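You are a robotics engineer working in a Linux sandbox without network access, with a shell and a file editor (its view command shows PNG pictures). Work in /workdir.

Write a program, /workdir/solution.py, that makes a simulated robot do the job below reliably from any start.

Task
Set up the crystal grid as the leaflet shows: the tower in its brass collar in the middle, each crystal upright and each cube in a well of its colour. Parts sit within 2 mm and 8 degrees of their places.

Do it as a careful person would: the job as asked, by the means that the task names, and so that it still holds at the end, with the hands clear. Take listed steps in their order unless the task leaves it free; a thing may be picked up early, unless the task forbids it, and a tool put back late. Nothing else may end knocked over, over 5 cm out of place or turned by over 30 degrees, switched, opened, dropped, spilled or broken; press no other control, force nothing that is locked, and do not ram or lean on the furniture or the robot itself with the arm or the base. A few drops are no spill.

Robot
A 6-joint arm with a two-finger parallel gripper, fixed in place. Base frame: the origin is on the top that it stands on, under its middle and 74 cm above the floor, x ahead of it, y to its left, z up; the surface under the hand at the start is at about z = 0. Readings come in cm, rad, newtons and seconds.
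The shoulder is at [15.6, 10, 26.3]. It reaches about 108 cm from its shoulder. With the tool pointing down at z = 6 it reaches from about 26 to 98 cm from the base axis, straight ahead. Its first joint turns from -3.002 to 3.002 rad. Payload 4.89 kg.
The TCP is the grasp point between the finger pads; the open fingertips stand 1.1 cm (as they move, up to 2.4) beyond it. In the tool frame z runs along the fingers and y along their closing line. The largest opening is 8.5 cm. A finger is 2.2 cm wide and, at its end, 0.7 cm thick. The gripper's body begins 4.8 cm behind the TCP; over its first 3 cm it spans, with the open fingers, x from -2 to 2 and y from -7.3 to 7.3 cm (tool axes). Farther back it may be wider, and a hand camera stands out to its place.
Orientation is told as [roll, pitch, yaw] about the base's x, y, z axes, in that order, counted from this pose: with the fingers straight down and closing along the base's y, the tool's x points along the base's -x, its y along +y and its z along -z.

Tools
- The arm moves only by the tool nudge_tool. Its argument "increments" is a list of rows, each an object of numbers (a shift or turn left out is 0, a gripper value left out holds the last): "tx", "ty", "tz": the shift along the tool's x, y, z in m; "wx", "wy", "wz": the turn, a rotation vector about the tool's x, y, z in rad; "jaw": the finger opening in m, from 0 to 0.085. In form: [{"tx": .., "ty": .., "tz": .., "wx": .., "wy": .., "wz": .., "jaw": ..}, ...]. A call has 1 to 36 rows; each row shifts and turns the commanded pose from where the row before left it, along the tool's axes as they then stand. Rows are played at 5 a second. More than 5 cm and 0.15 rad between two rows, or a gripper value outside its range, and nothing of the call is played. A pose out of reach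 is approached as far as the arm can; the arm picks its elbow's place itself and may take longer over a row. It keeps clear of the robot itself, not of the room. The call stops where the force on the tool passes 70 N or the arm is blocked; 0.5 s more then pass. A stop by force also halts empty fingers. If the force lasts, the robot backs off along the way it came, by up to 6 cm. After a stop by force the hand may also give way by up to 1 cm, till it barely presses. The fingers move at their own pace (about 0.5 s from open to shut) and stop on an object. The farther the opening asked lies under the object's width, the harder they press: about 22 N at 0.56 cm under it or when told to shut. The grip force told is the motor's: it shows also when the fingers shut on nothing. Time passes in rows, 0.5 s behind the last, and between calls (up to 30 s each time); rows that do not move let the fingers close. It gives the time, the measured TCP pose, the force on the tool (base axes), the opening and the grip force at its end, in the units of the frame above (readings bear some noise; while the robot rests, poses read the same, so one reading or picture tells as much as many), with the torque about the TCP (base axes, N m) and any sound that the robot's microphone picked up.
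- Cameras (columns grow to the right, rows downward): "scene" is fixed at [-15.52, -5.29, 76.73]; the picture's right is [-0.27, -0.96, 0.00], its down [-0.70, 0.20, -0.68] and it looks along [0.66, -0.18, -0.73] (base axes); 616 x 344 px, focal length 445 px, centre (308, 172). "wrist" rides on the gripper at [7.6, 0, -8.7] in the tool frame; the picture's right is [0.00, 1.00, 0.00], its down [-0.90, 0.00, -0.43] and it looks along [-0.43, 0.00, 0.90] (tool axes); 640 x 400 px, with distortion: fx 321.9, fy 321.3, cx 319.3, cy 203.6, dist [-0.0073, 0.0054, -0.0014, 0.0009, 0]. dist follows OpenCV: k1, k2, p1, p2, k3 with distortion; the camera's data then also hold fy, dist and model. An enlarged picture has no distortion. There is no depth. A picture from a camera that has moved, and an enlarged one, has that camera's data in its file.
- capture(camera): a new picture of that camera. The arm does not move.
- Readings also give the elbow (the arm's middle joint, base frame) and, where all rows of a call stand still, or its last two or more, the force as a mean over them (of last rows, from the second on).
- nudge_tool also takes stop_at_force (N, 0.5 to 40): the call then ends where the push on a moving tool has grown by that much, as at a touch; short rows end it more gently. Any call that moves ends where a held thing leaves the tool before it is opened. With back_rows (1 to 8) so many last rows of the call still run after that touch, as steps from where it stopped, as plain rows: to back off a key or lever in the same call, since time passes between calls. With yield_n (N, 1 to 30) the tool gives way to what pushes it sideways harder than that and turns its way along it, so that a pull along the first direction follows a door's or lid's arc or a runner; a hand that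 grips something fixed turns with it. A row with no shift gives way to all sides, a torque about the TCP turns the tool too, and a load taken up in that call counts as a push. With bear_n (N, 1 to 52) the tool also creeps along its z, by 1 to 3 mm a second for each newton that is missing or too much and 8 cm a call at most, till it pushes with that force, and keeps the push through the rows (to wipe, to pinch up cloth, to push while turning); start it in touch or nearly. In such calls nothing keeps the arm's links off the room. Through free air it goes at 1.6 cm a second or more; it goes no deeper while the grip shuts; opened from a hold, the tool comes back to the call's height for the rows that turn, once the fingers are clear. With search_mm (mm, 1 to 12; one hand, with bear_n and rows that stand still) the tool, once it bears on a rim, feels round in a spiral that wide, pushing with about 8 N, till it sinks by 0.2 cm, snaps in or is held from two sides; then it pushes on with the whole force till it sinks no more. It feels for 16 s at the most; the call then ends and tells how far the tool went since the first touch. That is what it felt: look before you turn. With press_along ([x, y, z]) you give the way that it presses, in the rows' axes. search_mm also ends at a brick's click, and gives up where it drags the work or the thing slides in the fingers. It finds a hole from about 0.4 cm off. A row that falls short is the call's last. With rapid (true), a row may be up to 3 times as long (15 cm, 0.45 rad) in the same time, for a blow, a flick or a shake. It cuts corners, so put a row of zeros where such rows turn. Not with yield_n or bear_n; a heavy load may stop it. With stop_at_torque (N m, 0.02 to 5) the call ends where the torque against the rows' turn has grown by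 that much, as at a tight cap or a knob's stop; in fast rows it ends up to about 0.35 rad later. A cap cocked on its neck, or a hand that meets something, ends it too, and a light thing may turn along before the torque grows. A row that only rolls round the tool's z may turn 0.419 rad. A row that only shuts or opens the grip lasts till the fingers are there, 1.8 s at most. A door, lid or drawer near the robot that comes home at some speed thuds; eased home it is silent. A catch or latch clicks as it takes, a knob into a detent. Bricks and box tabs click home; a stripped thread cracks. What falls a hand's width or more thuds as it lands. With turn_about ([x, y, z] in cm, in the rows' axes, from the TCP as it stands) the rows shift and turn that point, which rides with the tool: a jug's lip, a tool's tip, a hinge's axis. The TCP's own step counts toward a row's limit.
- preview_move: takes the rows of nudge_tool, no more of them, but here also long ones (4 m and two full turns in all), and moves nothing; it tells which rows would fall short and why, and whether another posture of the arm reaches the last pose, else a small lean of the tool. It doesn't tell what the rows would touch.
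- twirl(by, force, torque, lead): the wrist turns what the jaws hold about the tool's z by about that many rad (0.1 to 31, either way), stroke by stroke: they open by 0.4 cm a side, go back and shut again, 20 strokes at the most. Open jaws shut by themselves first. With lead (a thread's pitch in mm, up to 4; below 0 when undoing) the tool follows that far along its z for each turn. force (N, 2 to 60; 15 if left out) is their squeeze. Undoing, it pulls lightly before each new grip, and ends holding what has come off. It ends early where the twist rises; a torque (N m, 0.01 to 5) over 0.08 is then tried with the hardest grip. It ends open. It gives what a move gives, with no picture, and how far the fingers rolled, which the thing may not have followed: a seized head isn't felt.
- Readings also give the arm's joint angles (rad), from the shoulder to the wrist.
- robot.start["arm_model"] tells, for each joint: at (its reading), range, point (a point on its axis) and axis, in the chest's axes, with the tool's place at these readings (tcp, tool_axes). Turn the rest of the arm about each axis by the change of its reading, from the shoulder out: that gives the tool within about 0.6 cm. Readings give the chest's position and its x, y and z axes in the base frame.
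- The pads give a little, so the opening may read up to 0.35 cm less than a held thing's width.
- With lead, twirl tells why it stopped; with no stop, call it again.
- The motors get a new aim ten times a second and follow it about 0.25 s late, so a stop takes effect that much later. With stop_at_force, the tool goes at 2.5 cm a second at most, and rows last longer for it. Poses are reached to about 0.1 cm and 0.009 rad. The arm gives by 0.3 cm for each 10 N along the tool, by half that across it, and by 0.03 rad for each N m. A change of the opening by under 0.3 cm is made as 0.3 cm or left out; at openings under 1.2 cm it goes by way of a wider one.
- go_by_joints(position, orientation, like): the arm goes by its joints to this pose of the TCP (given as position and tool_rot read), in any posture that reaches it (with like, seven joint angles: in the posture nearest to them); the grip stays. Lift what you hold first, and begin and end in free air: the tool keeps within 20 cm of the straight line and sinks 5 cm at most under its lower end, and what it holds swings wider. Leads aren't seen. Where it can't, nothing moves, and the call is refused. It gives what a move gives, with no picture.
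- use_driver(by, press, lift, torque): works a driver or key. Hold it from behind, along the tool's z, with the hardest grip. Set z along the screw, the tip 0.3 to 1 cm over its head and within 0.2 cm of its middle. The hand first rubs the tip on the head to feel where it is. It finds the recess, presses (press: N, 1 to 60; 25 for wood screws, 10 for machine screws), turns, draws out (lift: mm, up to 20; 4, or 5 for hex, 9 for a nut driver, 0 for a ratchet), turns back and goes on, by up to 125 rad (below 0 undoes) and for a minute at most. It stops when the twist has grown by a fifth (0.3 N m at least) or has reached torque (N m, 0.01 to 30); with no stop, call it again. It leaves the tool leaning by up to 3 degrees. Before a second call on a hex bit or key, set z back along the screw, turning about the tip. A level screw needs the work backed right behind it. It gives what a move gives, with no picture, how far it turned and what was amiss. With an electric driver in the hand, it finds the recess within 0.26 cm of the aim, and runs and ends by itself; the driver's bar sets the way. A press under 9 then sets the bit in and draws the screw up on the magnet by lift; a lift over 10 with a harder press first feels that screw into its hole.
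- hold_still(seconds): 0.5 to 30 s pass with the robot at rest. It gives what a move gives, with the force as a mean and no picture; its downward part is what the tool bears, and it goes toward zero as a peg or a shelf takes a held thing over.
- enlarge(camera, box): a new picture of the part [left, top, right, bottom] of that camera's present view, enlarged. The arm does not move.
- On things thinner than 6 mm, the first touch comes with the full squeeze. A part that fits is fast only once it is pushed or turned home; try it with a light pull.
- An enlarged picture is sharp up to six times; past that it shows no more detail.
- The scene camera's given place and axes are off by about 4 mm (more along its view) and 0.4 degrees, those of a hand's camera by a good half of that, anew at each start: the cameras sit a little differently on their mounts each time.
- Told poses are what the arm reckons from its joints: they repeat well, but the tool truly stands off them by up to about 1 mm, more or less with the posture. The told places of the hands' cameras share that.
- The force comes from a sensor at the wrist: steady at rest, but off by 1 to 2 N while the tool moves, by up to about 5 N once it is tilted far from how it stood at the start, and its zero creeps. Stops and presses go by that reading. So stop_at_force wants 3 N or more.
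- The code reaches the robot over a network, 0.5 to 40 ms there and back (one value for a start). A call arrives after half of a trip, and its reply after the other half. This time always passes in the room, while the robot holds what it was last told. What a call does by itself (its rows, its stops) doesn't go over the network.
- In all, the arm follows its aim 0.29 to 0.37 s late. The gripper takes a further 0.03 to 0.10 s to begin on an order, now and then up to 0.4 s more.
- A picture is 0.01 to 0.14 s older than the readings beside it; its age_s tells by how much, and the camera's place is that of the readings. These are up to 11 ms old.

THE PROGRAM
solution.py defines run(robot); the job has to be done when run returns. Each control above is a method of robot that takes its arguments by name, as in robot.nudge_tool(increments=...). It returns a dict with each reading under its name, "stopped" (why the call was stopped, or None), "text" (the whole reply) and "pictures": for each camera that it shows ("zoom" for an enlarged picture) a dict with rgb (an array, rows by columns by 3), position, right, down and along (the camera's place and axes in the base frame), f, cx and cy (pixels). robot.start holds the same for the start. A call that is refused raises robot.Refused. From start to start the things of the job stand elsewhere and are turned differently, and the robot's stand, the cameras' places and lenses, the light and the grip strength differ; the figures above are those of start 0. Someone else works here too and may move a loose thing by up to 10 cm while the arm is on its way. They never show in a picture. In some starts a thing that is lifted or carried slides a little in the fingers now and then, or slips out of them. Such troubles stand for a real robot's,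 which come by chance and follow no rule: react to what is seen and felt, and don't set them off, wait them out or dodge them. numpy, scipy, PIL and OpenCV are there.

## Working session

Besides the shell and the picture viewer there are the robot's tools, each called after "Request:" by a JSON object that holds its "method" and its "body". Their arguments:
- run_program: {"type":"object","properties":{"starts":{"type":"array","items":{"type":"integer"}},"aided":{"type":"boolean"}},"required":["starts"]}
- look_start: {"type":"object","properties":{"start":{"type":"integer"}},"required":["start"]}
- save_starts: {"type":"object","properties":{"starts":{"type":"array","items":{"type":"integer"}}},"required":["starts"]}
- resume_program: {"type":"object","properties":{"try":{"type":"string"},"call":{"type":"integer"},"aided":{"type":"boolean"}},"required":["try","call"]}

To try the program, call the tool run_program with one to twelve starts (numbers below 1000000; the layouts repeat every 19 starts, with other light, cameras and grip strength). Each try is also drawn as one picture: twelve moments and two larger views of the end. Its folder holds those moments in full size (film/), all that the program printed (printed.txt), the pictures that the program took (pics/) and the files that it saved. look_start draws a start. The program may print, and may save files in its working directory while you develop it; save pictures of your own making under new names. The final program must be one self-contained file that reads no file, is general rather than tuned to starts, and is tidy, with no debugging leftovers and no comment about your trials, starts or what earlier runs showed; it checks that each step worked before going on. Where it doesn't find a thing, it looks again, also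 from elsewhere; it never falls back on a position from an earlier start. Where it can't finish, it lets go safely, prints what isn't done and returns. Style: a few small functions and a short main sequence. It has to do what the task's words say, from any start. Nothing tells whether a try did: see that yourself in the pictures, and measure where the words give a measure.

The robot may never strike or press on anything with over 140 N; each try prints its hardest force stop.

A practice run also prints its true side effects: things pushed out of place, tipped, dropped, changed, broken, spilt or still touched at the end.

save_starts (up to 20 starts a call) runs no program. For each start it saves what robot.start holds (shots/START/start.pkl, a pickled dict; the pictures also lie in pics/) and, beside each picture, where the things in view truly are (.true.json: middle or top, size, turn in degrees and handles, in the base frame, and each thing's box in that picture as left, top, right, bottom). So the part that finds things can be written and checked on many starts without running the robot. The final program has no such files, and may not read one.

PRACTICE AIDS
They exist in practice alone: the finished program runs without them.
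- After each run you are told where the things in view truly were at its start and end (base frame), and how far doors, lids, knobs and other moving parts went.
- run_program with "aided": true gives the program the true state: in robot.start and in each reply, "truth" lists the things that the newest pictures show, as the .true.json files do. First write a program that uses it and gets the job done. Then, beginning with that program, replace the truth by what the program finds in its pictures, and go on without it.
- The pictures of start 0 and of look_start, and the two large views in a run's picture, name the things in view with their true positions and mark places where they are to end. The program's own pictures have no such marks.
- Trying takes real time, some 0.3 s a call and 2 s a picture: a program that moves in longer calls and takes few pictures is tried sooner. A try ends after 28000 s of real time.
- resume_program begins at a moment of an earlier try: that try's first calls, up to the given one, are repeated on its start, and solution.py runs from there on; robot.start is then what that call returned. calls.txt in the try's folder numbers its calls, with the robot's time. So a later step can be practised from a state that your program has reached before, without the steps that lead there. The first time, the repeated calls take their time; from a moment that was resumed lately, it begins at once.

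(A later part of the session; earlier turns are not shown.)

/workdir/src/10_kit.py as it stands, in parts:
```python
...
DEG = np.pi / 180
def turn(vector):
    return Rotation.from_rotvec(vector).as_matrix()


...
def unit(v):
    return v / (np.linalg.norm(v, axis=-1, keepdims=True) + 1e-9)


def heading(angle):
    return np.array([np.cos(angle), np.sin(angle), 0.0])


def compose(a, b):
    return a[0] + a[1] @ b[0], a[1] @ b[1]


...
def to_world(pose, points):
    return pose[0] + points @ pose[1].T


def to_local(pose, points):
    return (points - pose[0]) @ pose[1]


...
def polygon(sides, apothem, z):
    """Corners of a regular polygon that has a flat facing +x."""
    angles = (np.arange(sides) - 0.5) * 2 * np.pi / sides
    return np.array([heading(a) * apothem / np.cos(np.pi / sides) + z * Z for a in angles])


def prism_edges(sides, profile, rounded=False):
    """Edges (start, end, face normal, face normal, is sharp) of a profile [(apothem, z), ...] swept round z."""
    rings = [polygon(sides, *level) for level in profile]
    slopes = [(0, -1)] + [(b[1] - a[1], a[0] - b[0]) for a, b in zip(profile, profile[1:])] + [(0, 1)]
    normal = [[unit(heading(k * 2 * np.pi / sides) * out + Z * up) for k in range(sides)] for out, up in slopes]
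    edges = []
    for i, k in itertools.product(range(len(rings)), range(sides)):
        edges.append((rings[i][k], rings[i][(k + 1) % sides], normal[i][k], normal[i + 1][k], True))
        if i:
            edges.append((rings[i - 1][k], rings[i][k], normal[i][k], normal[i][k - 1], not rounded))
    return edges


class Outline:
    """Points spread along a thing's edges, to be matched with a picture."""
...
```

View /workdir/view/a.png

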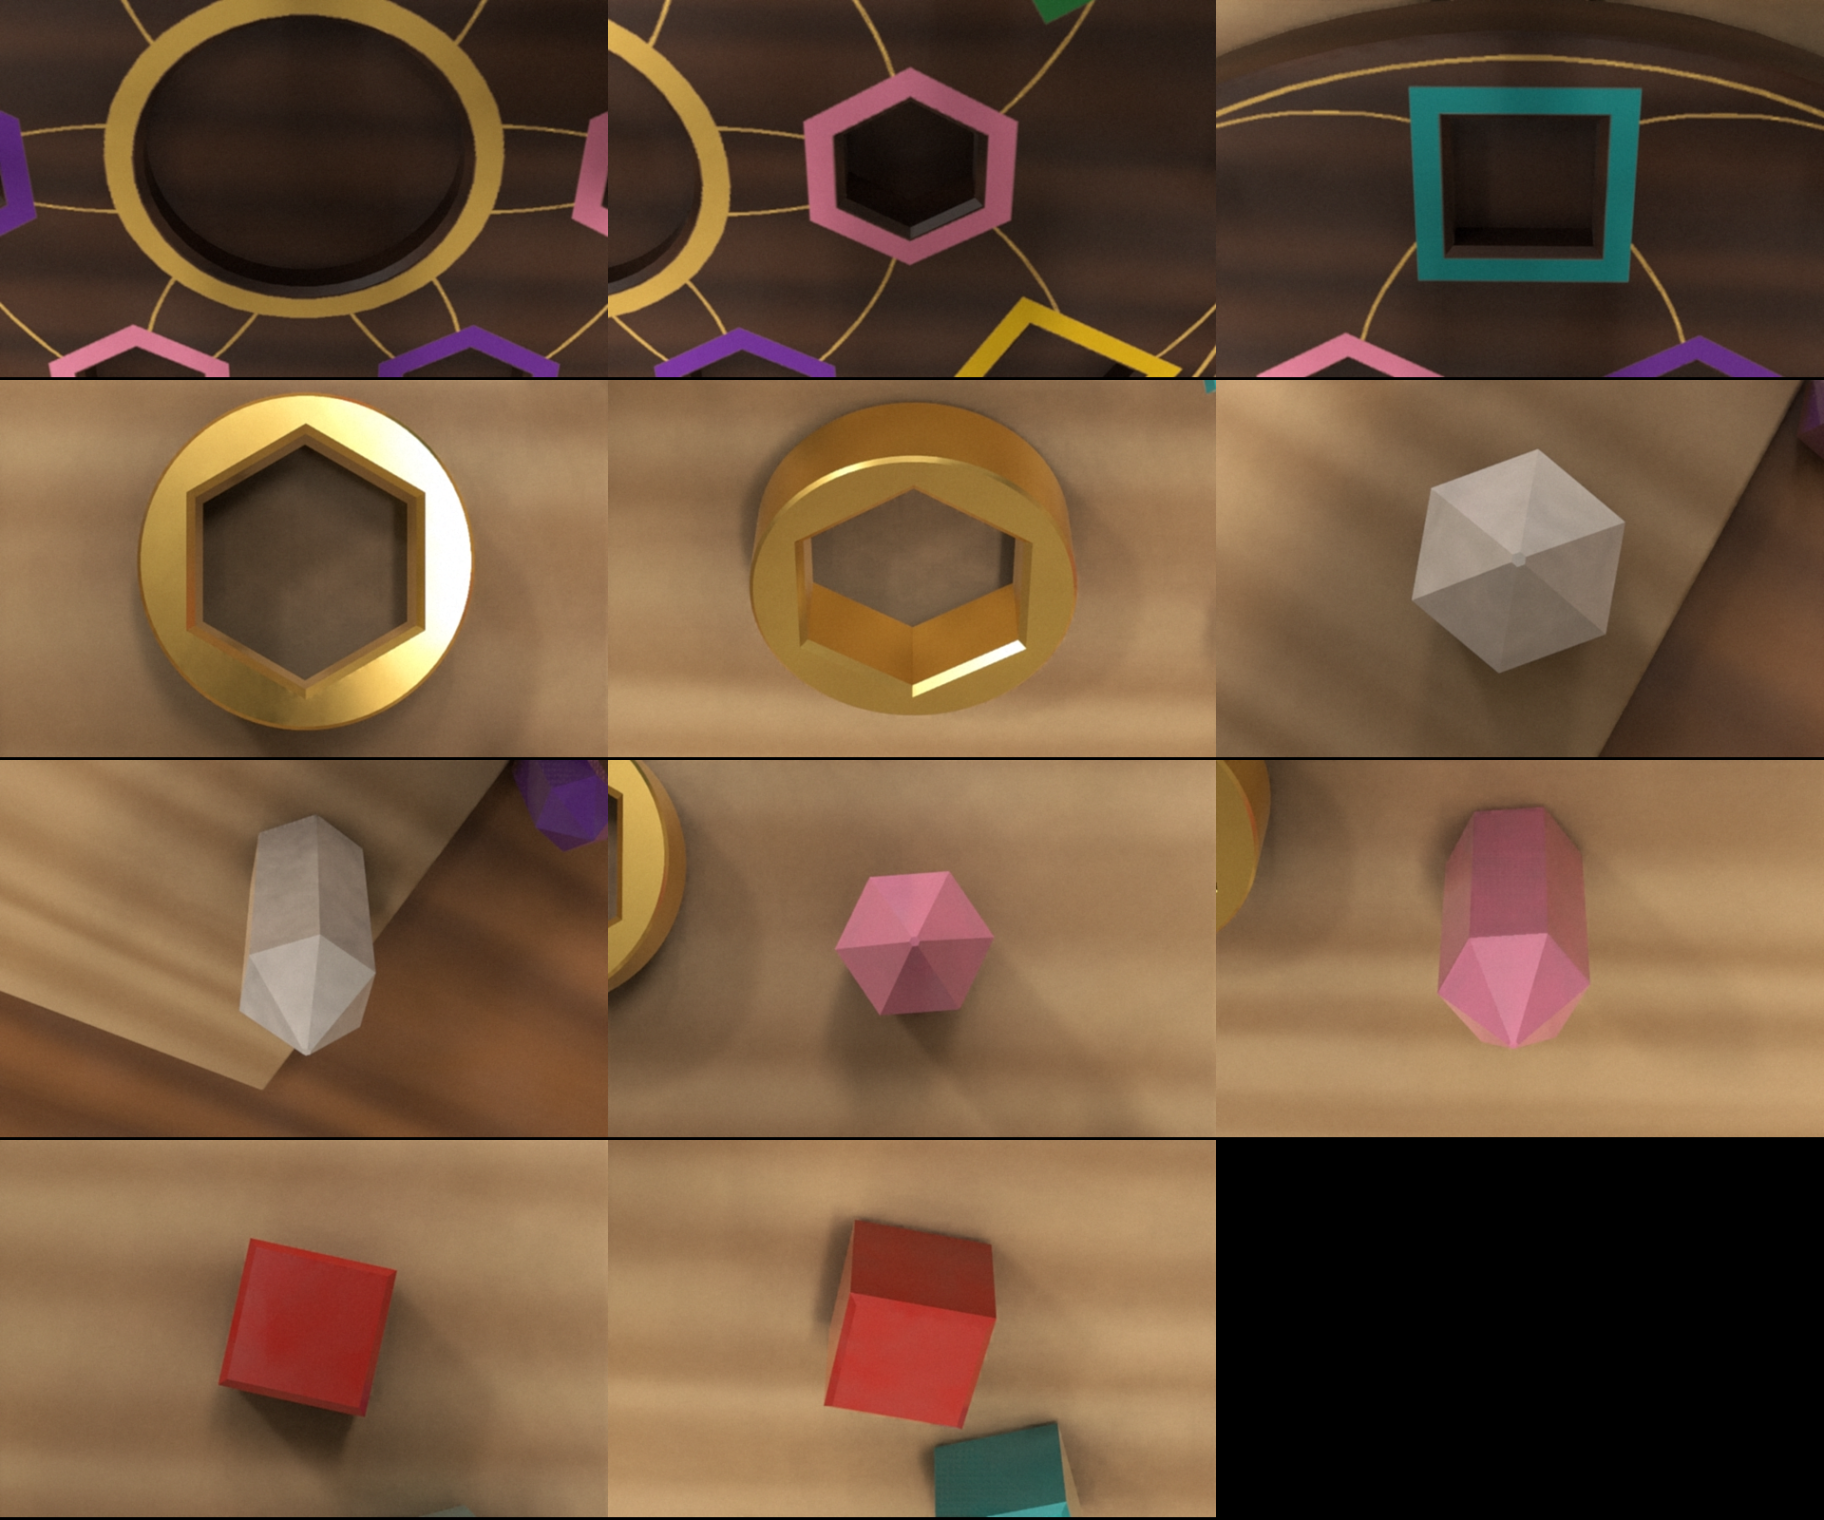

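```bash
cd /workdir; cat >> src/10_kit.py <<'E'


class Shape:
    """A turned or faceted solid. Its frame lies in the middle of its height, z up, with a flat facing +x."""

    def __init__(self, sides, profile, hole=None, either_end_up=False):
        self.height = profile[-1][1]
        self.width = 2 * max(apothem for apothem, _ in profile)
        self.profile = [(apothem, z - self.height / 2) for apothem, z in profile]
        self.sides, self.round, self.either_end_up = (6 if hole else sides), bool(hole), either_end_up
        edges = prism_edges(sides, self.profile, rounded=self.round)
        if hole:
            edges += prism_edges(6, [(apothem, z - self.height / 2) for apothem, z in hole], inward=True)
        self.outline = Outline(edges, spacing=self.width / 8)
        self.corners = np.vstack([polygon(sides, *level) for level in self.profile])
        self.radius = np.linalg.norm(self.corners, axis=1).max()


COLLAR = Shape(32, [(2.49, 0), (2.49, 1.6)], hole=[(1.665, 0), (1.665, 1.45), (1.775, 1.6)], either_end_up=True)
TOWER = Shape(6, [(1.5, 0), (1.6, 0.1), (1.6, 6.3), (0.1, 8.4)])
CRYSTAL = Shape(6, [(0.9, 0), (1.0, 0.1), (1.0, 3.6), (0.06, 4.9)])
CUBE = Shape(4, [(1.0, 0), (1.1, 0.1), (1.1, 2.1), (0.98, 2.2)], either_end_up=True)
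CUBE_COLOURS = ('red', 'orange', 'yellow', 'green', 'teal', 'blue')
SHAPES = {'brass': COLLAR, 'white': TOWER, 'purple': CRYSTAL, 'pink': CRYSTAL, **dict.fromkeys(CUBE_COLOURS, CUBE)}

# The plate's frame lies in the middle of its top, with +y toward the leaflet.
PLATE_TOP, PLATE_RADIUS, BOARD_TOP, BOARD_HALF = 2.7, 12.4, 0.9, np.array([36.0, 13.0])


class Well:
    def __init__(self, colour, radius, bearing, depth, ring=None):
        self.colour, self.depth, self.ring = colour, depth, ring
        self.pose = heading(bearing) * radius, turn(Z * bearing)


WELLS = [Well('brass', 0, 0, 0.8, (32, 2.735, 3.195)), Well('white', 0, 0, 0.8)]
WELLS += [Well(('purple', 'pink')[k % 2], 6.05, k * 60 * DEG, 1.0, (6, 1.205, 1.665)) for k in range(6)]
WELLS += [Well(colour, 10.15, (30 + k * 60) * DEG, 0.8, (4, 1.315, 1.775)) for k, colour in enumerate(CUBE_COLOURS)]
RINGED = [well for well in WELLS if well.ring]


def ring(well, share):
    """Corners of a line in a well's coloured ring: share 0 is its inner border, 1 its outer."""
    sides, inner, outer = well.ring
    return to_world(well.pose, polygon(sides, inner + share * (outer - inner), 0))


RINGS = Outline([(a, b, Z, Z, True) for well in RINGED for share in (0, 1)
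                 for a, b in zip(ring(well, share), np.roll(ring(well, share), 1, axis=0))], spacing=0.5)
E
python3 - <<'E'
s=open('/workdir/src/10_kit.py').read()
s=s.replace("def prism_edges(sides, profile, rounded=False):","def prism_edges(sides, profile, rounded=False, inward=False):")
s=s.replace("""    slopes = [(0, -1)] + [(b[1] - a[1], a[0] - b[0]) for a, b in zip(profile, profile[1:])] + [(0, 1)]
""","""    sign = -1 if inward else 1
    slopes = [(0, -1), *[(sign * (b[1] - a[1]), sign * (a[0] - b[0])) for a, b in zip(profile, profile[1:])], (0, 1)]
""")
open('/workdir/src/10_kit.py','w').write(s)
E
cat > src/20_view.py <<'E'


# ---------------------------------------------------------------- pictures

class View:
    """A picture and its camera. mount is the camera's own error: a shift and a turn in its axes."""

    def __init__(self, picture, mount=np.zeros(6)):
        self.rgb = np.asarray(picture['rgb'], np.float32)
        self.f, self.centre = picture['f'], np.array([picture['cx'], picture['cy']])
        self.size = np.array(self.rgb.shape[1::-1])
        axes = Rotation.from_matrix(np.column_stack([picture[k] for k in ('right', 'down', 'along')])).as_matrix()
        self.told = np.array(picture['position'], float), axes
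        self.blurred = {}
        self.set_mount(mount)

    def set_mount(self, mount):
        self.eye, self.axes = compose(self.told, (mount[:3], turn(mount[3:])))

    def project(self, points):
        local = (points - self.eye) @ self.axes
        return self.centre + self.f * local[..., :2] / np.maximum(local[..., 2:], 1e-3)

    def shows(self, points, margin=3):
        pixels = self.project(points)
        return np.all((pixels > margin) & (pixels < self.size - margin), axis=-1)

    def at_height(self, pixels, z):
        """Where the rays through these pixels come down to height z."""
        flat = (pixels - self.centre) / self.f
        rays = flat @ self.axes[:, :2].T + self.axes[:, 2]
        return self.eye + rays * (z - self.eye[2]) / np.minimum(rays[..., 2:], -1e-3)

    def scale(self, point):
        """Pixels to the cm at this point."""
        return self.f / max((point - self.eye) @ self.axes[:, 2], 1.0)

    def colours(self, points, blur=0.7):
        """The picture's colours at these points, smoothed by about blur pixels."""
        level = max(round(2 * np.log2(blur)), -1)
        if level not in self.blurred:
            self.blurred[level] = cv2.GaussianBlur(self.rgb, (0, 0), 2 ** (level / 2))
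        pixels = self.project(points).astype(np.float32)
        found = cv2.remap(self.blurred[level], pixels.reshape(len(pixels), -1, 2), None, cv2.INTER_LINEAR,
                          borderMode=cv2.BORDER_REPLICATE)
        return found.reshape(pixels.shape[:-1] + (3,))


def tint(rgb):
    """A colour without its brightness: its redness and blueness over its green, on a log scale."""
    logs = np.log(np.asarray(rgb, np.float32) + 6)
    return logs[..., ::2] - logs[..., 1:2]


def behind(boxes, eye, points):
    """Which points a box (pose, half sizes) hides from the eye."""
    hidden = np.zeros(points.shape[:-1], bool)
    for pose, half in boxes:
        start = to_local(pose, eye)
        way = to_local(pose, points) - start + 1e-9
        first, second = (-half - start) / way, (half - start) / way
        enter, leave = np.minimum(first, second).max(-1), np.maximum(first, second).min(-1)
        hidden |= (enter < leave) & (enter < 1) & (leave > 0)
    return hidden


class EdgeMatch:
    """Looks across an outline, in each of several poses, for the nearest clear edge within reach (cm)."""
    STEPS = np.linspace(-1.25, 1.25, 11)

    def __init__(self, outline, view, places, turns, reach, boxes=()):
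        back = turns.transpose(0, 2, 1)
        points = places[:, None] + outline.points @ back
        sight = unit(view.eye - points)
        facing = [np.sum((normals @ back) * sight, -1) > 0.02 for normals in (outline.left, outline.right)]
        across = np.cross(outline.along @ back, sight)
        self.rim = facing[0] != facing[1]
        self.seen = (self.rim | facing[0] & outline.sharp) & view.shows(points) & ~behind(boxes, view.eye, points)
        self.length = outline.length * np.linalg.norm(across, axis=-1) * self.seen
        self.points, self.across = points, unit(across)

        step = reach / 4
        line = points[self.seen][:, None] + self.across[self.seen][:, None] * (self.STEPS * reach)[:, None]
        self.offset, self.strength = np.zeros((2,) + self.seen.shape)
        if not len(line):
            return
        blur = 0.6 * step * view.scale(places[0])
        colours = np.concatenate([view.colours(line[i:i + 30000], blur) for i in range(0, len(line), 30000)])
        change = (colours[:, 2:] - colours[:, :-2]) / (colours.mean((1, 2), keepdims=True) + 15)
        grey = change.mean(-1, keepdims=True)
        slope = np.sqrt(grey[..., 0] ** 2 + 2 * np.sum((change - grey) ** 2, -1))
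        peaks = np.zeros(slope.shape, bool)
        peaks[:, 1:-1] = (slope[:, 1:-1] >= slope[:, :-2]) & (slope[:, 1:-1] > slope[:, 2:])
        merit = peaks * slope / (slope + 0.1) * np.exp(-self.STEPS[1:-1] ** 2)
        best, rows = np.clip(merit.argmax(1), 1, 7), np.arange(len(line))
        low, top, high = slope[rows, best - 1], slope[rows, best], slope[rows, best + 1]
        fraction = np.clip((high - low) / (2 * np.maximum(2 * top - low - high, 1e-6)), -0.5, 0.5)
        self.offset[self.seen] = (best - 4 + fraction) * step
        self.strength[self.seen] = peaks[rows, best] * top ** 2 / (top ** 2 + 0.04 ** 2)

    def support(self, tolerance):
        """From 0 to 1 for each point: how clearly the picture has an edge just there."""
        return self.strength * np.exp(-0.5 * (self.offset / tolerance) ** 2)


def fit_outline(outline, views, places, turns, reaches, slack=(5, 5, 5, 2, 2, 2), axes=np.eye(3), boxes=()):
    """Slides poses till the outline lies on the pictures' edges.

    slack is how far each may be off to begin with, in shift and turn along the given axes."""
    frame = np.kron(np.eye(2), axes)
    prior = frame @ np.diag(1 / np.square(slack)) @ frame.T
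    first_places, first_turns = places, turns
    for reach in reaches:
        moved = np.hstack([places - first_places,
                           Rotation.from_matrix(turns @ first_turns.transpose(0, 2, 1)).as_rotvec()])
        normal, pull = prior + np.diag([1, 1, 1, 2, 2, 2]) / reach ** 2 * 0.1, -moved @ prior
        for view in views:
            match = EdgeMatch(outline, view, places, turns, reach, boxes)
            weight = match.support(0.6 * reach) * match.length * (0.5 + 0.5 * match.rim) / (0.5 * reach) ** 2
            effect = np.concatenate([match.across, np.cross(match.points - places[:, None], match.across)], -1)
            weighted = (effect * weight[..., None]).transpose(0, 2, 1)
            normal, pull = normal + weighted @ effect, pull + (weighted @ match.offset[..., None])[..., 0]
        step = np.linalg.solve(normal, pull[..., None])[..., 0]
        places, turns = places + step[:, :3], turn(step[:, 3:]) @ turns
    return places, turns
E
cat > src/30_plate.py <<'E'


# ---------------------------------------------------------------- the plate

TINTS = {'brass': (0.25, -0.85), 'white': (0.08, -0.08), 'purple': (0.75, 0.95), 'pink': (0.58, 0.17),
         'red': (1.3, -0.2), 'orange': (0.7, -1.0), 'yellow': (0.22, -1.4), 'green': (-0.65, -0.65),
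         'teal': (-0.95, -0.08), 'blue': (-0.3, 0.7)}


def search_plate(view, middle, span, cell=0.4):
    """The level pose near middle where the picture best shows the coloured rings, and how well (0 to 1)."""
    steps = np.arange(-span, span, cell)
    grid = np.stack(np.broadcast_arrays(middle[0] + steps, middle[1] + steps[:, None], PLATE_TOP), -1)
    tints = tint(view.colours(grid))
    shown = view.shows(grid)
    likeness = {}
    for colour in {well.colour for well in RINGED[1:]}:
        ideal = np.array(TINTS[colour], np.float32)
        cast = tints - np.float32([0.1, -0.1])
        alike = (unit(cast) @ unit(ideal - np.float32([0.1, -0.1])) > 0.9) & (np.linalg.norm(cast, axis=-1) > 0.25)
        alike = (alike & shown).astype(np.float32)
        near, far = (cv2.blur(alike, (round(size / cell) | 1,) * 2) for size in (4, 9))
        likeness[colour] = np.clip(near - far, 0, 0.15) / 0.15
    pad, best = round(PLATE_RADIUS / cell), (-1, None)
    likeness = {colour: np.pad(image, pad) for colour, image in likeness.items()}
    for yaw in np.arange(0, 360, 4) * DEG:
        total = 0
        for well in RINGED[1:]:
            i, j = pad + np.round((turn(Z * yaw) @ well.pose[0])[1::-1] / cell).astype(int)
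            total = total + likeness[well.colour][i:i + len(steps), j:j + len(steps)]
        total = cv2.GaussianBlur(total, (0, 0), 1.5)
        spot = np.unravel_index(total.argmax(), total.shape)
        if total[spot] > best[0]:
            best = total[spot], (grid[spot], turn(Z * yaw))
    return best[1], best[0] / len(RINGED[1:])


def fit_plate(view, pose, boxes=(), reaches=(0.3, 0.2, 0.15, 0.1), slack=(1, 1, 0.3, 0.004, 0.004, 0.1)):
    """The plate's pose by the borders of its rings, and the share of them that the picture bears out."""
    places, turns = fit_outline(RINGS, [view], pose[0][None], pose[1][None], reaches, slack, boxes=boxes)
    match = EdgeMatch(RINGS, view, places, turns, 0.15, boxes)
    return (places[0], turns[0]), np.sum(match.support(0.05) * match.length) / (match.length.sum() + 5)


def lock_on_plate(view, rough, boxes=()):
    """Like fit_plate, from a pose that may be off by a cm or so."""
    starts = [(rough[0] + (dx, dy, 0), turn(Z * yaw) @ rough[1]) for dx, dy, yaw in
              itertools.product((0, -0.6, 0.6), (0, -0.6, 0.6), (0, -0.06, 0.06))]
    places, turns = fit_outline(RINGS, [view], *map(np.array, zip(*starts)), (0.5, 0.4, 0.3, 0.2),
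                                (1, 1, 0.1, 0.004, 0.004, 0.1), boxes=boxes)
    match = EdgeMatch(RINGS, view, places, turns, 0.2, boxes)
    best = np.sum(match.support(0.08) * match.length, 1).argmax()
    return fit_plate(view, (places[best], turns[best]), boxes)


def calibrate(views, poses):
    """The hand camera's mounting error and the plate's pose, from the plate as fitted in several views."""
    matches = [EdgeMatch(RINGS, view, pose[0][None], pose[1][None], 0.12) for view, pose in zip(views, poses)]
    found = []
    for view, match in zip(views, matches):
        good = match.support(0.05)[0] > 0.5
        targets = match.points[0] + match.across[0] * match.offset[0][:, None]
        found.append((RINGS.points[good], to_local((view.eye, view.axes), targets[good]), match.across[0][good] @ view.axes))

    def plate(x):
        return np.array([x[0], x[1], PLATE_TOP]), turn(Z * x[2]) @ turn(Z * yaw_of(poses[0][1]))

    def misfit(x):
        errors = [0.05 * x[3:6] / 0.25, 0.05 * x[6:] / 0.004]
        for view, (points, targets, across) in zip(views, found):
            view.set_mount(x[3:])
            local = to_local((view.eye, view.axes), to_world(plate(x), points))
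            errors.append(np.sum((local - targets * local[:, 2:] / targets[:, 2:]) * across, 1))
        return np.concatenate(errors)

    x = least_squares(misfit, np.r_[poses[0][0][:2], np.zeros(7)], loss='soft_l1', f_scale=0.05).x
    misfit(x)
    return x[3:], plate(x)


def yaw_of(rotation):
    return np.arctan2(rotation[1, 0], rotation[0, 0])
E
cat > build.sh <<'E'
cat src/[1-8]*.py > core.py
E
sh build.sh
cat > t_plate.py <<'E'
import pickle,glob,time,json
from core import *
import sys
np.set_printoptions(precision=3,suppress=True,linewidth=160)
D=[f for f in sorted(glob.glob('runs/00[56]_*/log.pkl')) if '18' not in f]
out={}
for f in D:
    L=pickle.load(open(f,'rb')); c,a=L[-1]['plate']
    t=time.time(); p,s=search_plate(View(L[0]['pic']),(45,0),75,0.5); t1=time.time()-t
    print(f,'scene',p[0]-c,round((yaw_of(p[1])-a+np.pi)%(2*np.pi)-np.pi,3),round(s,2),'%.1fs'%t1)
    vs=[View(e['pic']) for e in L if e['tag']=='plate']; ps=[]
    for v in vs:
        t=time.time();q,s=search_plate(v,p[0],22,0.3); r,s2=lock_on_plate(v,q); ps.append(r)
        print('    ',q[0]-c,round(s,2),r[0]-c,round(s2,2),'%.1fs'%(time.time()-t))
    m,P=calibrate(vs,ps); print('  mount',m,'plate',P[0]-c,round((yaw_of(P[1])-a+np.pi)%(2*np.pi)-np.pi,4),[ (fit_plate(v,P)[0][0]-P[0]).round(2) for v in vs])
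    out[f]=(m,P)
pickle.dump(out,open('calib.pkl','wb'))
E
python3 t_plate.py
```

```text
runs/005_start11/log.pkl scene [0. 1. 0.] 0.0 0.97 0.1s
     [-0.4  0.   0. ] 0.94 [-0.221  0.024 -0.268] 0.76 0.2s
     [-0.1 -0.3  0. ] 0.95 [-0.051 -0.265 -0.284] 0.76 0.2s
     [0.2 0.  0. ] 0.92 [ 0.261 -0.068 -0.287] 0.76 0.2s
  mount [ 0.053  0.061 -0.363  0.003  0.004 -0.   ] plate [ 0.012 -0.03   0.   ] 0.0005 [array([0.01, 0.  , 0.05]), array([-0.02,  0.01,  0.03]), array([0.  , 0.  , 0.03])]
runs/005_start2/log.pkl scene [-0.5 -0.5  0. ] 0.0 0.95 0.1s
     [-0.3 -0.3  0. ] 0.93 [-0.176 -0.152 -0.349] 0.75 0.2s
     [ 0.  -0.3  0. ] 0.98 [-0.002 -0.288 -0.356] 0.75 0.2s
     [0. 0. 0.] 0.94 [ 0.139 -0.089 -0.346] 0.75 0.2s
  mount [ 0.099  0.148 -0.404  0.004 -0.001 -0.001] plate [-0.02  -0.126  0.   ] -0.005 [array([0.01, 0.  , 0.04]), array([-0.01,  0.01,  0.03]), array([-0.01, -0.  ,  0.04])]
runs/005_start6/log.pkl scene [0.  1.5 0. ] -0.035 0.94 0.1s
     [ 0.5 -0.1  0. ] 0.98 [ 0.422 -0.008 -0.241] 0.75 0.2s
     [0.2 0.5 0. ] 0.92 [-0.017  0.448 -0.247] 0.76 0.2s
     [-0.4  0.5  0. ] 0.97 [-0.449  0.038 -0.249] 0.76 0.2s
  mount [-0.348  0.147 -0.223 -0.002 -0.002 -0.   ] plate [-0.02   0.021  0.   ] -0.0022 [array([0.01, 0.01, 0.04]), array([-0.02, -0.  ,  0.04]), array([0.  , 0.  , 0.03])]
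runs/006_start0/log.pkl scene [ 1.  -0.5  0. ] 0.0 0.99 0.1s
     [-0.3  0.   0. ] 0.98 [-0.026 -0.035 -0.241] 0.73 0.2s
     [0. 0. 0.] 1.0 [ 0.014  0.056 -0.28 ] 0.73 0.2s
     [0. 0. 0.] 0.99 [-0.157  0.078 -0.28 ] 0.74 0.2s
  mount [-0.067  0.2   -0.272  0.003 -0.001 -0.001] plate [-0.081  0.013  0.   ] -0.0008 [array([0.01, 0.03, 0.06]), array([ 0.02, -0.01,  0.02]), array([-0.02, -0.01,  0.02])]
runs/006_start1/log.pkl scene [0. 0. 0.] 0.0 0.98 0.1s
     [-0.4 -0.1  0. ] 0.96 [-0.046 -0.287 -0.581] 0.75 0.2s
     [ 0.5 -0.1  0. ] 0.98 [ 0.302 -0.088 -0.589] 0.75 0.2s
     [-0.1  0.2  0. ] 0.95 [ 0.083  0.25  -0.56 ] 0.76 0.2s
  mount [-0.199  0.141 -0.652  0.003  0.001  0.001] plate [ 0.031 -0.019  0.   ] -0.006 [array([0.  , 0.  , 0.02]), array([-0.  ,  0.  ,  0.02]), array([-0.01, -0.01,  0.05])]
runs/006_start10/log.pkl scene [ 1.7 -0.1  0. ] 0.052 0.94 0.1s
     [-0.5 -0.2  0. ] 0.98 [-0.259 -0.113 -0.406] 0.74 0.2s
     [ 0.1 -0.2  0. ] 0.99 [ 0.166 -0.146 -0.417] 0.75 0.2s
     [0.1 0.4 0. ] 0.97 [ 0.189  0.243 -0.397] 0.75 0.2s
  mount [-0.01   0.044 -0.503  0.003  0.005  0.001] plate [-0.026  0.065  0.   ] 0.0026 [array([-0.  ,  0.01,  0.04]), array([-0.  ,  0.01,  0.02]), array([-0.  , -0.02,  0.04])]
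runs/006_start12/log.pkl scene [ 0.  -0.5  0. ] 0.0 0.95 0.1s
     [-0.1  0.   0. ] 0.94 [ 0.062  0.105 -0.22 ] 0.76 0.2s
     [0.2 0.  0. ] 0.98 [-0.001  0.082 -0.237] 0.76 0.2s
     [-0.1  0.   0. ] 0.94 [ 0.018  0.029 -0.2  ] 0.76 0.1s
  mount [ 0.057  0.168 -0.219  0.001 -0.001 -0.001] plate [0.041 0.068 0.   ] 0.0019 [array([0.01, 0.  , 0.04]), array([-0.01,  0.  ,  0.02]), array([-0.01, -0.01,  0.06])]
runs/006_start14/log.pkl scene [0.  0.5 0. ] 0.0 0.98 0.1s
     [-0.1 -0.5  0. ] 0.98 [ 0.087 -0.399 -0.289] 0.76 0.2s
     [0.2 0.1 0. ] 0.99 [ 0.395  0.115 -0.296] 0.76 0.2s
     [0.2 0.4 0. ] 0.98 [-0.128  0.427 -0.307] 0.76 0.2s
  mount [-0.29   0.085 -0.355  0.002 -0.004 -0.001] plate [-0.014  0.013  0.   ] -0.0024 [array([0.02, 0.01, 0.04]), array([-0.01,  0.01,  0.04]), array([-0.01,  0.  ,  0.03])]
runs/006_start17/log.pkl scene [0.5 0.  0. ] 0.0 0.97 0.1s
     [-0.5  0.2  0. ] 0.95 [-0.273  0.073 -0.41 ] 0.75 0.2s
     [-0.2 -0.4  0. ] 0.99 [-0.09  -0.27  -0.404] 0.75 0.2s
     [ 0.1 -0.1  0. ] 0.96 [ 0.229 -0.03  -0.393] 0.75 0.2s
  mount [ 0.159  0.084 -0.472  0.002  0.001  0.001] plate [-0.026  0.006  0.   ] -0.0001 [array([0.02, 0.01, 0.03]), array([-0.02, -0.01,  0.03]), array([-0.02,  0.  ,  0.04])]
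runs/006_start4/log.pkl scene [ 1.2 -0.3  0. ] 0.052 0.85 0.1s
     [-0.4 -0.1  0. ] 0.93 [-0.291 -0.184 -0.443] 0.72 0.2s
     [ 0.2 -0.1  0. ] 0.98 [ 0.024 -0.243 -0.466] 0.71 0.2s
     [-0.1  0.2  0. ] 0.93 [ 0.094  0.11  -0.543] 0.71 0.2s
  mount [ 0.107  0.058 -0.497 -0.     0.002  0.001] plate [-0.099 -0.053  0.   ] -0.0016 [array([-0.  , -0.08, -0.27]), array([ 0.07, -0.  , -0.31]), array([ 0.01,  0.09, -0.31])]
runs/006_start5/log.pkl scene [0.5 0.  0. ] 0.0 0.98 0.1s
     [-0.5 -0.1  0. ] 0.94 [-0.231  0.011 -0.216] 0.75 0.2s
     [ 0.1 -0.1  0. ] 0.98 [-0.002 -0.077 -0.206] 0.76 0.2s
     [0.1 0.2 0. ] 0.94 [ 0.086  0.132 -0.217] 0.76 0.2s
  mount [-0.066  0.029 -0.293  0.003  0.003  0.002] plate [-0.068  0.071  0.   ] -0.0024 [array([0.  , 0.  , 0.03]), array([-0.  ,  0.02,  0.04]), array([-0.01, -0.01,  0.03])]
runs/006_start8/log.pkl scene [1. 0. 0.] 0.0 0.98 0.1s
     [-0.3 -0.1  0. ] 0.98 [-0.138 -0.035 -0.491] 0.72 0.2s
     [ 0.  -0.1  0. ] 0.98 [ 0.085 -0.083 -0.515] 0.73 0.2s
     [0.  0.2 0. ] 0.97 [ 0.141  0.15  -0.497] 0.73 0.1s
  mount [-0.068  0.105 -0.551  0.001  0.002  0.001] plate [0.002 0.054 0.   ] -0.0011 [array([ 0.01, -0.  ,  0.03]), array([-0.01,  0.01,  0.01]), array([-0.  , -0.  ,  0.03])]
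```

```bash
cd /workdir; sed -i "s/6.05, k \* 60/6.0, k * 60/; s/Well(colour, 10.15/Well(colour, 10.0/" src/10_kit.py; sh build.sh; python3 t_plate.py | grep mount | cut -c1-120
cat > t_ring.py <<'E'
import pickle
from core import *
np.set_printoptions(precision=3,suppress=True,linewidth=160)
C=pickle.load(open('calib.pkl','rb'))
res={}
for f,(m,P) in C.items():
    L=pickle.load(open(f,'rb'))
    for e in L:
        if e['tag']!='plate': continue
        v=View(e['pic'],m); Q,_=fit_plate(v,P)
        M=EdgeMatch(RINGS,v,Q[0][None],Q[1][None],0.2)
        tg=M.points[0]+M.across[0]*M.offset[0][:,None]
        tg=to_local(Q,v.at_height(v.project(tg),Q[0][2]))
        for p,t,ok,al in zip(RINGS.points,tg,M.strength[0]>0.5,RINGS.along):
            if not ok: continue
            w=min(RINGED,key=lambda w:np.linalg.norm(w.pose[0]-p)-w.ring[1]); n=np.cross(al,Z)
            ap=(p-w.pose[0])@n; side=int(ap>(w.ring[1]+w.ring[2])/2)
            res.setdefault((w.ring[0],side),[]).append([(t-w.pose[0])@n,n@w.pose[1][:,0],n@w.pose[1][:,1]])
for k,r in res.items():
    r=np.array(r); A=np.c_[np.ones(len(r)),r[:,1:]]; x=np.linalg.lstsq(A,r[:,0],rcond=None)[0]; print(k,len(r),x,np.std(r[:,0]-A@x))
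E
python3 t_ring.py
```

```text
  mount [ 0.052 -0.029  0.035  0.003  0.004 -0.   ] plate [ 0.012 -0.03   0.   ] 0.0007 [array([ 0.01, -0.  ,  0.02]), a
  mount [ 0.107  0.054 -0.008  0.003 -0.001 -0.001] plate [-0.021 -0.127  0.   ] -0.0051 [array([ 0.01, -0.  ,  0.01]), 
  mount [-0.347  0.054  0.176 -0.003 -0.002 -0.   ] plate [-0.02   0.022  0.   ] -0.0022 [array([ 0.01, -0.  ,  0.01]), 
  mount [-0.077  0.109  0.12   0.002 -0.    -0.001] plate [-0.082  0.013  0.   ] -0.0009 [array([0.  , 0.02, 0.04]), arr
  mount [-0.198  0.053 -0.258  0.002  0.001  0.001] plate [ 0.03  -0.021  0.   ] -0.006 [array([-0.  ,  0.  , -0.01]), a
  mount [-0.03  -0.061 -0.106  0.002  0.005  0.001] plate [-0.027  0.065  0.   ] 0.0027 [array([-0.01,  0.  ,  0.01]), a
  mount [ 0.059  0.077  0.179  0.001 -0.001 -0.001] plate [0.041 0.068 0.   ] 0.0019 [array([ 0.  , -0.  ,  0.01]), arra
  mount [-0.296 -0.002  0.044  0.001 -0.004 -0.001] plate [-0.013  0.012  0.   ] -0.0022 [array([0.01, 0.  , 0.02]), arr
  mount [ 0.165 -0.01  -0.076  0.001  0.001  0.   ] plate [-0.026  0.006  0.   ] -0.0001 [array([ 0.01,  0.  , -0.  ]), 
  mount [ 0.122  0.036 -0.443 -0.001  0.002  0.001] plate [-0.099 -0.054  0.   ] -0.0016 [array([0.  , 0.  , 0.03]), arr
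  mount [-0.069 -0.061  0.105  0.002  0.004  0.002] plate [-0.068  0.069  0.   ] -0.0024 [array([-0.01, -0.  ,  0.  ]), 
  mount [-0.073 -0.021 -0.159 -0.001  0.002  0.001] plate [0.001 0.054 0.   ] -0.0012 [array([ 0.01, -0.  ,  0.01]), arr
(32, 0) 2304 [-2.942 -0.     0.001] 0.2388592065481127
(6, 0) 9072 [-1.453  0.052 -0.   ] 0.23423329316186714
(4, 0) 9877 [-1.56  -0.015  0.001] 0.2319462826530602
```

```bash
cd /workdir; sed -i "s/n=np.cross(al,Z)/n=-np.cross(al,Z)*(-1 if (p-w.pose[0])@np.cross(al,Z)>0 else 1)/" t_ring.py; sed -i "s/res.setdefault((w.ring\[0\],side)/res.setdefault((w.ring[0],side,'start4' in f)/" t_ring.py;  python3 t_ring.py
```

```text
(32, 0, False) 1056 [ 2.703 -0.     0.002] 0.010167949926132994
(32, 1, False) 1056 [ 3.181 -0.    -0.   ] 0.009986383518069885
(6, 0, False) 3564 [1.182 0.051 0.   ] 0.009756444718243761
(6, 1, False) 4752 [ 1.656  0.053 -0.001] 0.008580989704779845
(4, 0, False) 3800 [ 1.288 -0.016  0.   ] 0.010504043205448102
(4, 1, False) 5250 [ 1.758 -0.011  0.   ] 0.0123409374122939
(32, 0, True) 96 [2.708 0.001 0.002] 0.00684184726318686
(32, 1, True) 96 [ 3.177 -0.002 -0.001] 0.009243166469445601
(6, 0, True) 324 [1.186 0.051 0.001] 0.0068500153800998605
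(6, 1, True) 432 [ 1.652  0.054 -0.   ] 0.006631655641056406
(4, 0, True) 349 [ 1.292 -0.016  0.001] 0.006719647099154272
(4, 1, True) 478 [ 1.755 -0.01   0.001] 0.010912650598292965
```

```bash
cd /workdir; sed -i "s/6.0, k \* 60 \* DEG, 1.0, (6, 1.205, 1.665)/6.06, k * 60 * DEG, 1.0, (6, 1.185, 1.655)/; s/(4, 1.315, 1.775)/(4, 1.29, 1.76)/; s/(32, 2.735, 3.195)/(32, 2.705, 3.185)/" src/10_kit.py
cat > src/40_parts.py <<'E'


# ---------------------------------------------------------------- the parts

def resting_turns(shape):
    """Ways in which a part may lie about, close enough together for a fit to find the rest."""
    upright = [turn(Z * yaw) for yaw in np.arange(0, 360 / shape.sides, 15) * DEG]
    if shape is CUBE:
        leaning = [turn(heading(a) * lean) @ turn(Z * a) for a in np.arange(0, 360, 22.5) * DEG for lean in (0.35, 0.7)]
        return upright + leaning
    if shape is COLLAR:
        return upright + [turn(heading(a) * 0.25) @ way for a in np.arange(0, 360, 90) * DEG for way in upright]
    return upright + [turn(Z * yaw) @ turn(Y * np.pi / 2) for yaw in np.arange(0, 360, 15) * DEG]


def rate(shape, views, places, turns, boxes=()):
    """For each pose: the evidence for it (cm of edge), and the share of its rim that the pictures bear out."""
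    evidence, borne, rim = 0, 0, 0
    for view in views:
        match = EdgeMatch(shape.outline, view, places, turns, 0.12, boxes)
        support = match.support(0.04)
        evidence = evidence + np.sum(match.length * np.where(match.rim, support - 0.45, 0.7 * (support - 0.25)), 1)
        borne, rim = borne + np.sum(match.length * match.rim * support, 1), rim + np.sum(match.length * match.rim, 1)
    return evidence, borne / (rim + 0.5)


def fit_part(shape, views, middle, boxes=()):
    """The pose of a part that lies near middle, whichever way up, with its rating."""
    turns = np.array(resting_turns(shape))
    places = np.tile(middle, (len(turns), 1))
    size = shape.width / 2.2
    slack = (1.5, 1.5, 1, 0.3, 0.3, 0.5)
    places, turns = fit_outline(shape.outline, views, places, turns, np.array([0.6, 0.5, 0.4, 0.3, 0.2]) * size ** 0.5,
                                slack, boxes=boxes)
    best = np.argsort(-rate(shape, views, places, turns, boxes)[0])[:8]
    return polish(shape, views, places[best], turns[best], slack, boxes=boxes)


def polish(shape, views, places, turns, slack, axes=np.eye(3), boxes=()):
    """Fits near poses finely; gives the best one, its evidence and the share of its rim that is borne out."""
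    places, turns = fit_outline(shape.outline, views, places, turns, (0.25, 0.2, 0.15, 0.12, 0.1, 0.08), slack, axes, boxes)
    evidence, share = rate(shape, views, places, turns, boxes)
    best = evidence.argmax()
    return (places[best], turns[best]), evidence[best], share[best]
E
sh build.sh;  python3 t_plate.py | grep mount | cut -c1-100
cat > dv.py <<'E'
import pickle,glob,time
from core import *
np.set_printoptions(precision=2,suppress=True,linewidth=170)
def colour_of(name):
    return [c for c in SHAPES if c in name][0] if 'grid' not in name else None
def draw(v,shape,pose,img=None,col=(0,255,0),boxes=()):
    if img is None: img=np.ascontiguousarray(v.rgb[...,::-1].astype(np.uint8))
    o=shape.outline if hasattr(shape,'outline') else shape
    M=EdgeMatch(o,v,pose[0][None],pose[1][None],0.12,boxes); s=M.support(0.04)[0]
    for p,q in zip(v.project(M.points[0])[M.seen[0]],s[M.seen[0]]):
        cv2.circle(img,tuple(np.round(p*8).astype(int)),10,(0,int(255*q),int(255*(1-q))),-1,cv2.LINE_AA,3)
    return img
def tile(ims,out,cols,size=None):
    if size: ims=[cv2.resize(i,size,interpolation=cv2.INTER_AREA) for i in ims]
    ims=list(ims)
    while len(ims)%cols: ims.append(ims[0]*0)
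    cv2.imwrite(out,np.vstack([np.hstack(ims[i:i+cols]) for i in range(0,len(ims),cols)]))
def label(img,t,y=20):
    cv2.putText(img,t,(4,y),0,0.6,(255,255,0),2); return img
def tilt(R): return np.degrees(np.arccos(np.clip(R[2,2],-1,1)))
E
cat > t_fit.py <<'E'
from dv import *
C=pickle.load(open('calib.pkl','rb'))
rng=np.random.default_rng(0); bad=[]; POS={}; errs=[]; T=0;n=0
for f,(m,P) in C.items():
    L=pickle.load(open(f,'rb'))
    for t in L[-1]['things']:
        c=colour_of(t['name'])
        if not c: continue
        vs=[View(e['pic'],m) for e in L if e['tag'] in('near','far') and e['target']['centre']==t['centre']]
        if len(vs)<2: continue
        sh=SHAPES[c]; t0=time.time()
        p,ev,share=fit_part(sh,vs,np.array(t['centre'])+rng.normal(0,0.2,3)); T+=time.time()-t0;n+=1
        e=p[0]-t['centre']; ti=tilt(p[1]); per=360/sh.sides; ey=(np.degrees(yaw_of(p[1]))-t['yaw']+per/2)%per-per/2
        POS[f,t['name'],tuple(t['centre'])]=p
        ok=np.abs(e).max()<0.3 and (abs(ti-t['tilt'])<5 or sh is CUBE and t['tilt']==90) and (abs(ey)<3 or t['tilt']>5)
        if t['tilt']==0 and ok: errs.append((sh.height,*e,ti,ey,share))
        if not ok or t['tilt']>0 or share<0.6:
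            print(f[9:-8],c,e,'tilt %.0f/%d yaw %.1f ev %.1f sh %.2f'%(ti,t['tilt'],ey,ev,share),'' if ok else 'BAD')
        if not ok or share<.6:
            bad+= [label(draw(v,sh,p)[:,120:520].copy(),f[9:-8]+c) for v in vs]
errs=np.array(errs)
for h in np.unique(errs[:,0]):
    E=errs[errs[:,0]==h,1:]; print(h,len(E),E.mean(0),E.std(0),E[:,-1].min())
print(T/n)
if bad: tile(bad[:24],'view/a.png',6,(300,298))
pickle.dump(POS,open('poses.pkl','wb'))
E
python3 t_fit.py
```

```text
  mount [ 0.05  -0.012  0.005  0.003  0.004 -0.   ] plate [ 0.012 -0.03   0.   ] 0.0011 [array([ 0. 
  mount [ 0.106  0.079 -0.037  0.004 -0.001 -0.001] plate [-0.022 -0.127  0.   ] -0.005 [array([ 0.,
  mount [-0.344  0.069  0.142 -0.003 -0.002 -0.   ] plate [-0.021  0.022  0.   ] -0.0024 [array([ 0.
  mount [-0.058  0.138  0.098  0.003 -0.001 -0.002] plate [-0.082  0.013  0.   ] -0.0001 [array([0. 
  mount [-0.198  0.08  -0.289  0.003  0.001  0.001] plate [ 0.03 -0.02  0.  ] -0.0059 [array([-0.  ,
  mount [-0.032 -0.048 -0.135  0.002  0.006  0.001] plate [-0.027  0.065  0.   ] 0.003 [array([-0.01
  mount [ 0.058  0.097  0.149  0.001 -0.001 -0.001] plate [0.04  0.068 0.   ] 0.0019 [array([ 0., -0
  mount [-0.284  0.009  0.014  0.001 -0.004 -0.002] plate [-0.013  0.013  0.   ] -0.0021 [array([0.,
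  mount [ 0.162  0.017 -0.105  0.002  0.001  0.001] plate [-0.026  0.006  0.   ] -0.0002 [array([ 0.
  mount [ 0.117  0.043 -0.473 -0.001  0.002  0.001] plate [-0.099 -0.054  0.   ] -0.0016 [array([ 0.
  mount [-0.068 -0.046  0.076  0.002  0.003  0.003] plate [-0.069  0.07   0.   ] -0.0029 [array([-0.
  mount [-0.095 -0.021 -0.192 -0.001  0.003  0.001] plate [-0.001  0.054  0.   ] -0.0013 [array([ 0.
start11 purple [-0.02  0.02  0.03] tilt 89/90 yaw 23.1 ev 23.7 sh 0.87 
start11 red [ 0.02 -0.03  0.13] tilt 1/90 yaw 10.8 ev 13.9 sh 0.83 
start11 yellow [ 0.04 -0.07  0.38] tilt 0/0 yaw 0.5 ev 22.0 sh 0.95 BAD
start11 green [ 0.02 -0.1   0.38] tilt 28/28 yaw -0.3 ev 19.5 sh 0.81 BAD
start11 blue [-0.06 -0.    0.38] tilt 0/0 yaw 0.0 ev 17.9 sh 0.92 BAD
start2 white [-0.05 -0.06  0.41] tilt 89/90 yaw 4.8 ev -5.9 sh 0.31 BAD
start2 pink [-0.21 -0.1   0.34] tilt 0/0 yaw -0.1 ev 17.5 sh 0.85 BAD
start2 purple [ 0.   -0.23  0.35] tilt 0/0 yaw -0.4 ev 16.3 sh 0.85 BAD
start2 purple [ 0.04 -0.34  0.47] tilt 1/0 yaw -0.1 ev 12.5 sh 0.71 BAD
start2 red [ 0.15 -0.05  0.32] tilt 34/90 yaw -0.5 ev 7.1 sh 0.69 BAD
start2 orange [ 0.05 -0.26  0.43] tilt 1/0 yaw -0.1 ev 16.4 sh 0.79 BAD
start2 green [ 0.03 -0.35  0.61] tilt 1/0 yaw 0.0 ev 16.7 sh 0.79 BAD
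start6 purple [ 0.08 -0.06  0.35] tilt 0/0 yaw 0.3 ev 16.6 sh 0.94 BAD
start6 red [-0.01  0.09  0.3 ] tilt 0/0 yaw -0.1 ev 18.6 sh 0.86 BAD
start6 yellow [0.13 0.02 0.15] tilt 2/90 yaw 6.6 ev 11.5 sh 0.81 
start6 blue [0.05 0.15 0.43] tilt 2/90 yaw -3.4 ev 12.8 sh 0.83 BAD
start6 orange [ 0.08 -0.07  0.52] tilt 11/90 yaw -0.8 ev 11.0 sh 0.77 BAD
start0 purple [-0.12  0.04  0.31] tilt 0/0 yaw 0.1 ev 17.3 sh 0.94 BAD
start0 orange [-0.16  0.02  0.31] tilt 30/30 yaw 8.0 ev 18.2 sh 0.93 BAD
start0 yellow [-0.12  0.01  0.31] tilt 0/0 yaw 0.1 ev 15.6 sh 0.84 BAD
start1 pink [-0.11  0.02  0.31] tilt 0/0 yaw -0.6 ev 11.8 sh 0.71 BAD
start1 purple [ 0.   -0.22  0.37] tilt 0/0 yaw 0.6 ev 12.8 sh 0.80 BAD
start1 pink [-0.04 -0.07  0.05] tilt 88/90 yaw -18.8 ev 14.7 sh 0.69 
start1 orange [-0.01 -0.28  0.63] tilt 0/0 yaw -1.1 ev 15.6 sh 0.76 BAD
start1 yellow [ 0.01 -0.12  0.38] tilt 2/0 yaw 0.5 ev 13.6 sh 0.81 BAD
start1 green [ 0.06 -0.14  0.31] tilt 0/0 yaw -0.3 ev 18.1 sh 0.90 BAD
start1 teal [-0.08 -0.08  0.44] tilt 1/0 yaw -0.2 ev 17.5 sh 0.86 BAD
start10 pink [-0.05  0.08  0.34] tilt 90/90 yaw -29.0 ev 23.7 sh 0.96 BAD
start10 red [-0.08  0.03  0.34] tilt 1/0 yaw 0.0 ev 14.1 sh 0.79 BAD
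start10 blue [-0.05  0.01  0.27] tilt 7/0 yaw -0.2 ev 10.8 sh 0.56 BAD
start12 purple [ 0.15  0.15 -0.36] tilt 3/0 yaw -11.8 ev -0.7 sh 0.31 BAD
start12 blue [ 0.01  0.07 -0.12] tilt 24/24 yaw 5.2 ev 16.5 sh 0.86 
start14 white [ 0.04 -0.1   0.31] tilt 0/0 yaw -0.1 ev 24.0 sh 0.84 BAD
start14 pink [-0.28  0.06 -0.4 ] tilt 8/0 yaw 2.6 ev 1.4 sh 0.47 BAD
start14 purple [-0.02 -0.09  0.12] tilt 90/90 yaw -25.9 ev 12.0 sh 0.64 
start14 purple [ 0.03 -0.08  0.33] tilt 0/0 yaw 0.5 ev 14.5 sh 0.80 BAD
start14 pink [-0.15  0.13  0.7 ] tilt 0/0 yaw -0.4 ev 11.9 sh 0.84 BAD
start14 orange [ 0.05 -0.11  0.42] tilt 0/0 yaw -0.1 ev 20.8 sh 0.91 BAD
start14 yellow [ 0.01 -0.1   0.33] tilt 1/0 yaw -0.5 ev 16.8 sh 0.90 BAD
start14 green [ 0.01 -0.11  0.38] tilt 0/0 yaw -0.5 ev 14.8 sh 0.76 BAD
start14 blue [-0.17  0.11  0.37] tilt 0/0 yaw -0.2 ev 14.2 sh 0.79 BAD
start17 purple [-0.13  0.04  0.3 ] tilt 0/0 yaw 0.3 ev 18.7 sh 0.91 BAD
start17 purple [-0.15  0.06  0.38] tilt 0/0 yaw 0.0 ev 16.5 sh 0.90 BAD
start17 red [ 0.01 -0.02  0.11] tilt 3/90 yaw -1.0 ev 10.5 sh 0.70 
start17 yellow [-0.1   0.06  0.35] tilt 0/0 yaw 0.1 ev 18.1 sh 0.93 BAD
start17 green [-0.06  0.07  0.03] tilt 0/90 yaw -0.4 ev 13.1 sh 0.82 
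start4 brass [-0.13 -0.03  0.24] tilt 14/14 yaw -1.3 ev 33.8 sh 0.75 
start4 purple [-0.36 -0.05  0.5 ] tilt 0/0 yaw -0.6 ev 17.0 sh 0.86 BAD
start4 pink [-0.17  0.03  0.22] tilt 1/0 yaw 2.6 ev 7.3 sh 0.55 
start4 purple [ 0.27 -0.14 -0.3 ] tilt 4/0 yaw 2.9 ev 0.8 sh 0.39 BAD
start4 green [-0.11  0.13  0.08] tilt 8/0 yaw -0.1 ev 9.8 sh 0.72 BAD
start4 teal [-0.11 -0.05  0.34] tilt 0/0 yaw -0.0 ev 19.3 sh 0.88 BAD
start5 purple [-0.16  0.03  0.23] tilt 89/90 yaw -8.1 ev 14.6 sh 0.83 
start5 purple [0.   0.03 0.19] tilt 7/0 yaw -1.1 ev 7.6 sh 0.63 BAD
start5 pink [-0.12  0.09  0.35] tilt 89/90 yaw 7.5 ev 20.8 sh 0.86 BAD
start5 red [-0.17  0.02  0.36] tilt 0/0 yaw -0.6 ev 21.2 sh 0.94 BAD
start5 teal [-0.08  0.05  0.25] tilt 44/45 yaw -16.2 ev 19.3 sh 0.90 
start8 pink [ 0.06 -0.6   0.53] tilt 7/0 yaw -29.9 ev -1.2 sh 0.39 BAD
start8 purple [-0.03 -0.06  0.2 ] tilt 90/90 yaw 1.2 ev 26.3 sh 0.92 
start8 red [-0.05  0.02  0.4 ] tilt 4/0 yaw -0.8 ev 12.0 sh 0.78 BAD
start8 yellow [-0.01 -0.01  0.35] tilt 0/0 yaw 0.3 ev 19.9 sh 0.91 BAD
start8 green [ 0.01 -0.02  0.34] tilt 0/0 yaw 0.4 ev 17.1 sh 0.85 BAD
start8 blue [-0.1  -0.    0.39] tilt 4/0 yaw -0.6 ev 15.9 sh 0.77 BAD
1.6 11 [-0.04  0.02  0.14  0.93 -0.1   0.79] [0.06 0.06 0.07 0.44 0.29 0.06] 0.6764412609817236
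2.2 37 [-0.04  0.03  0.19  0.65 -0.1   0.86] [0.08 0.07 0.08 0.96 0.39 0.06] 0.6993115043645121
4.9 48 [-0.03  0.01  0.15  0.32  0.01  0.84] [0.07 0.06 0.11 0.29 0.63 0.08] 0.5533401495464702
8.4 10 [-0.02 -0.    0.17  0.12  0.02  0.86] [0.09 0.05 0.08 0.08 0.24 0.07] 0.6561463806077855
0.12880621495701017
```

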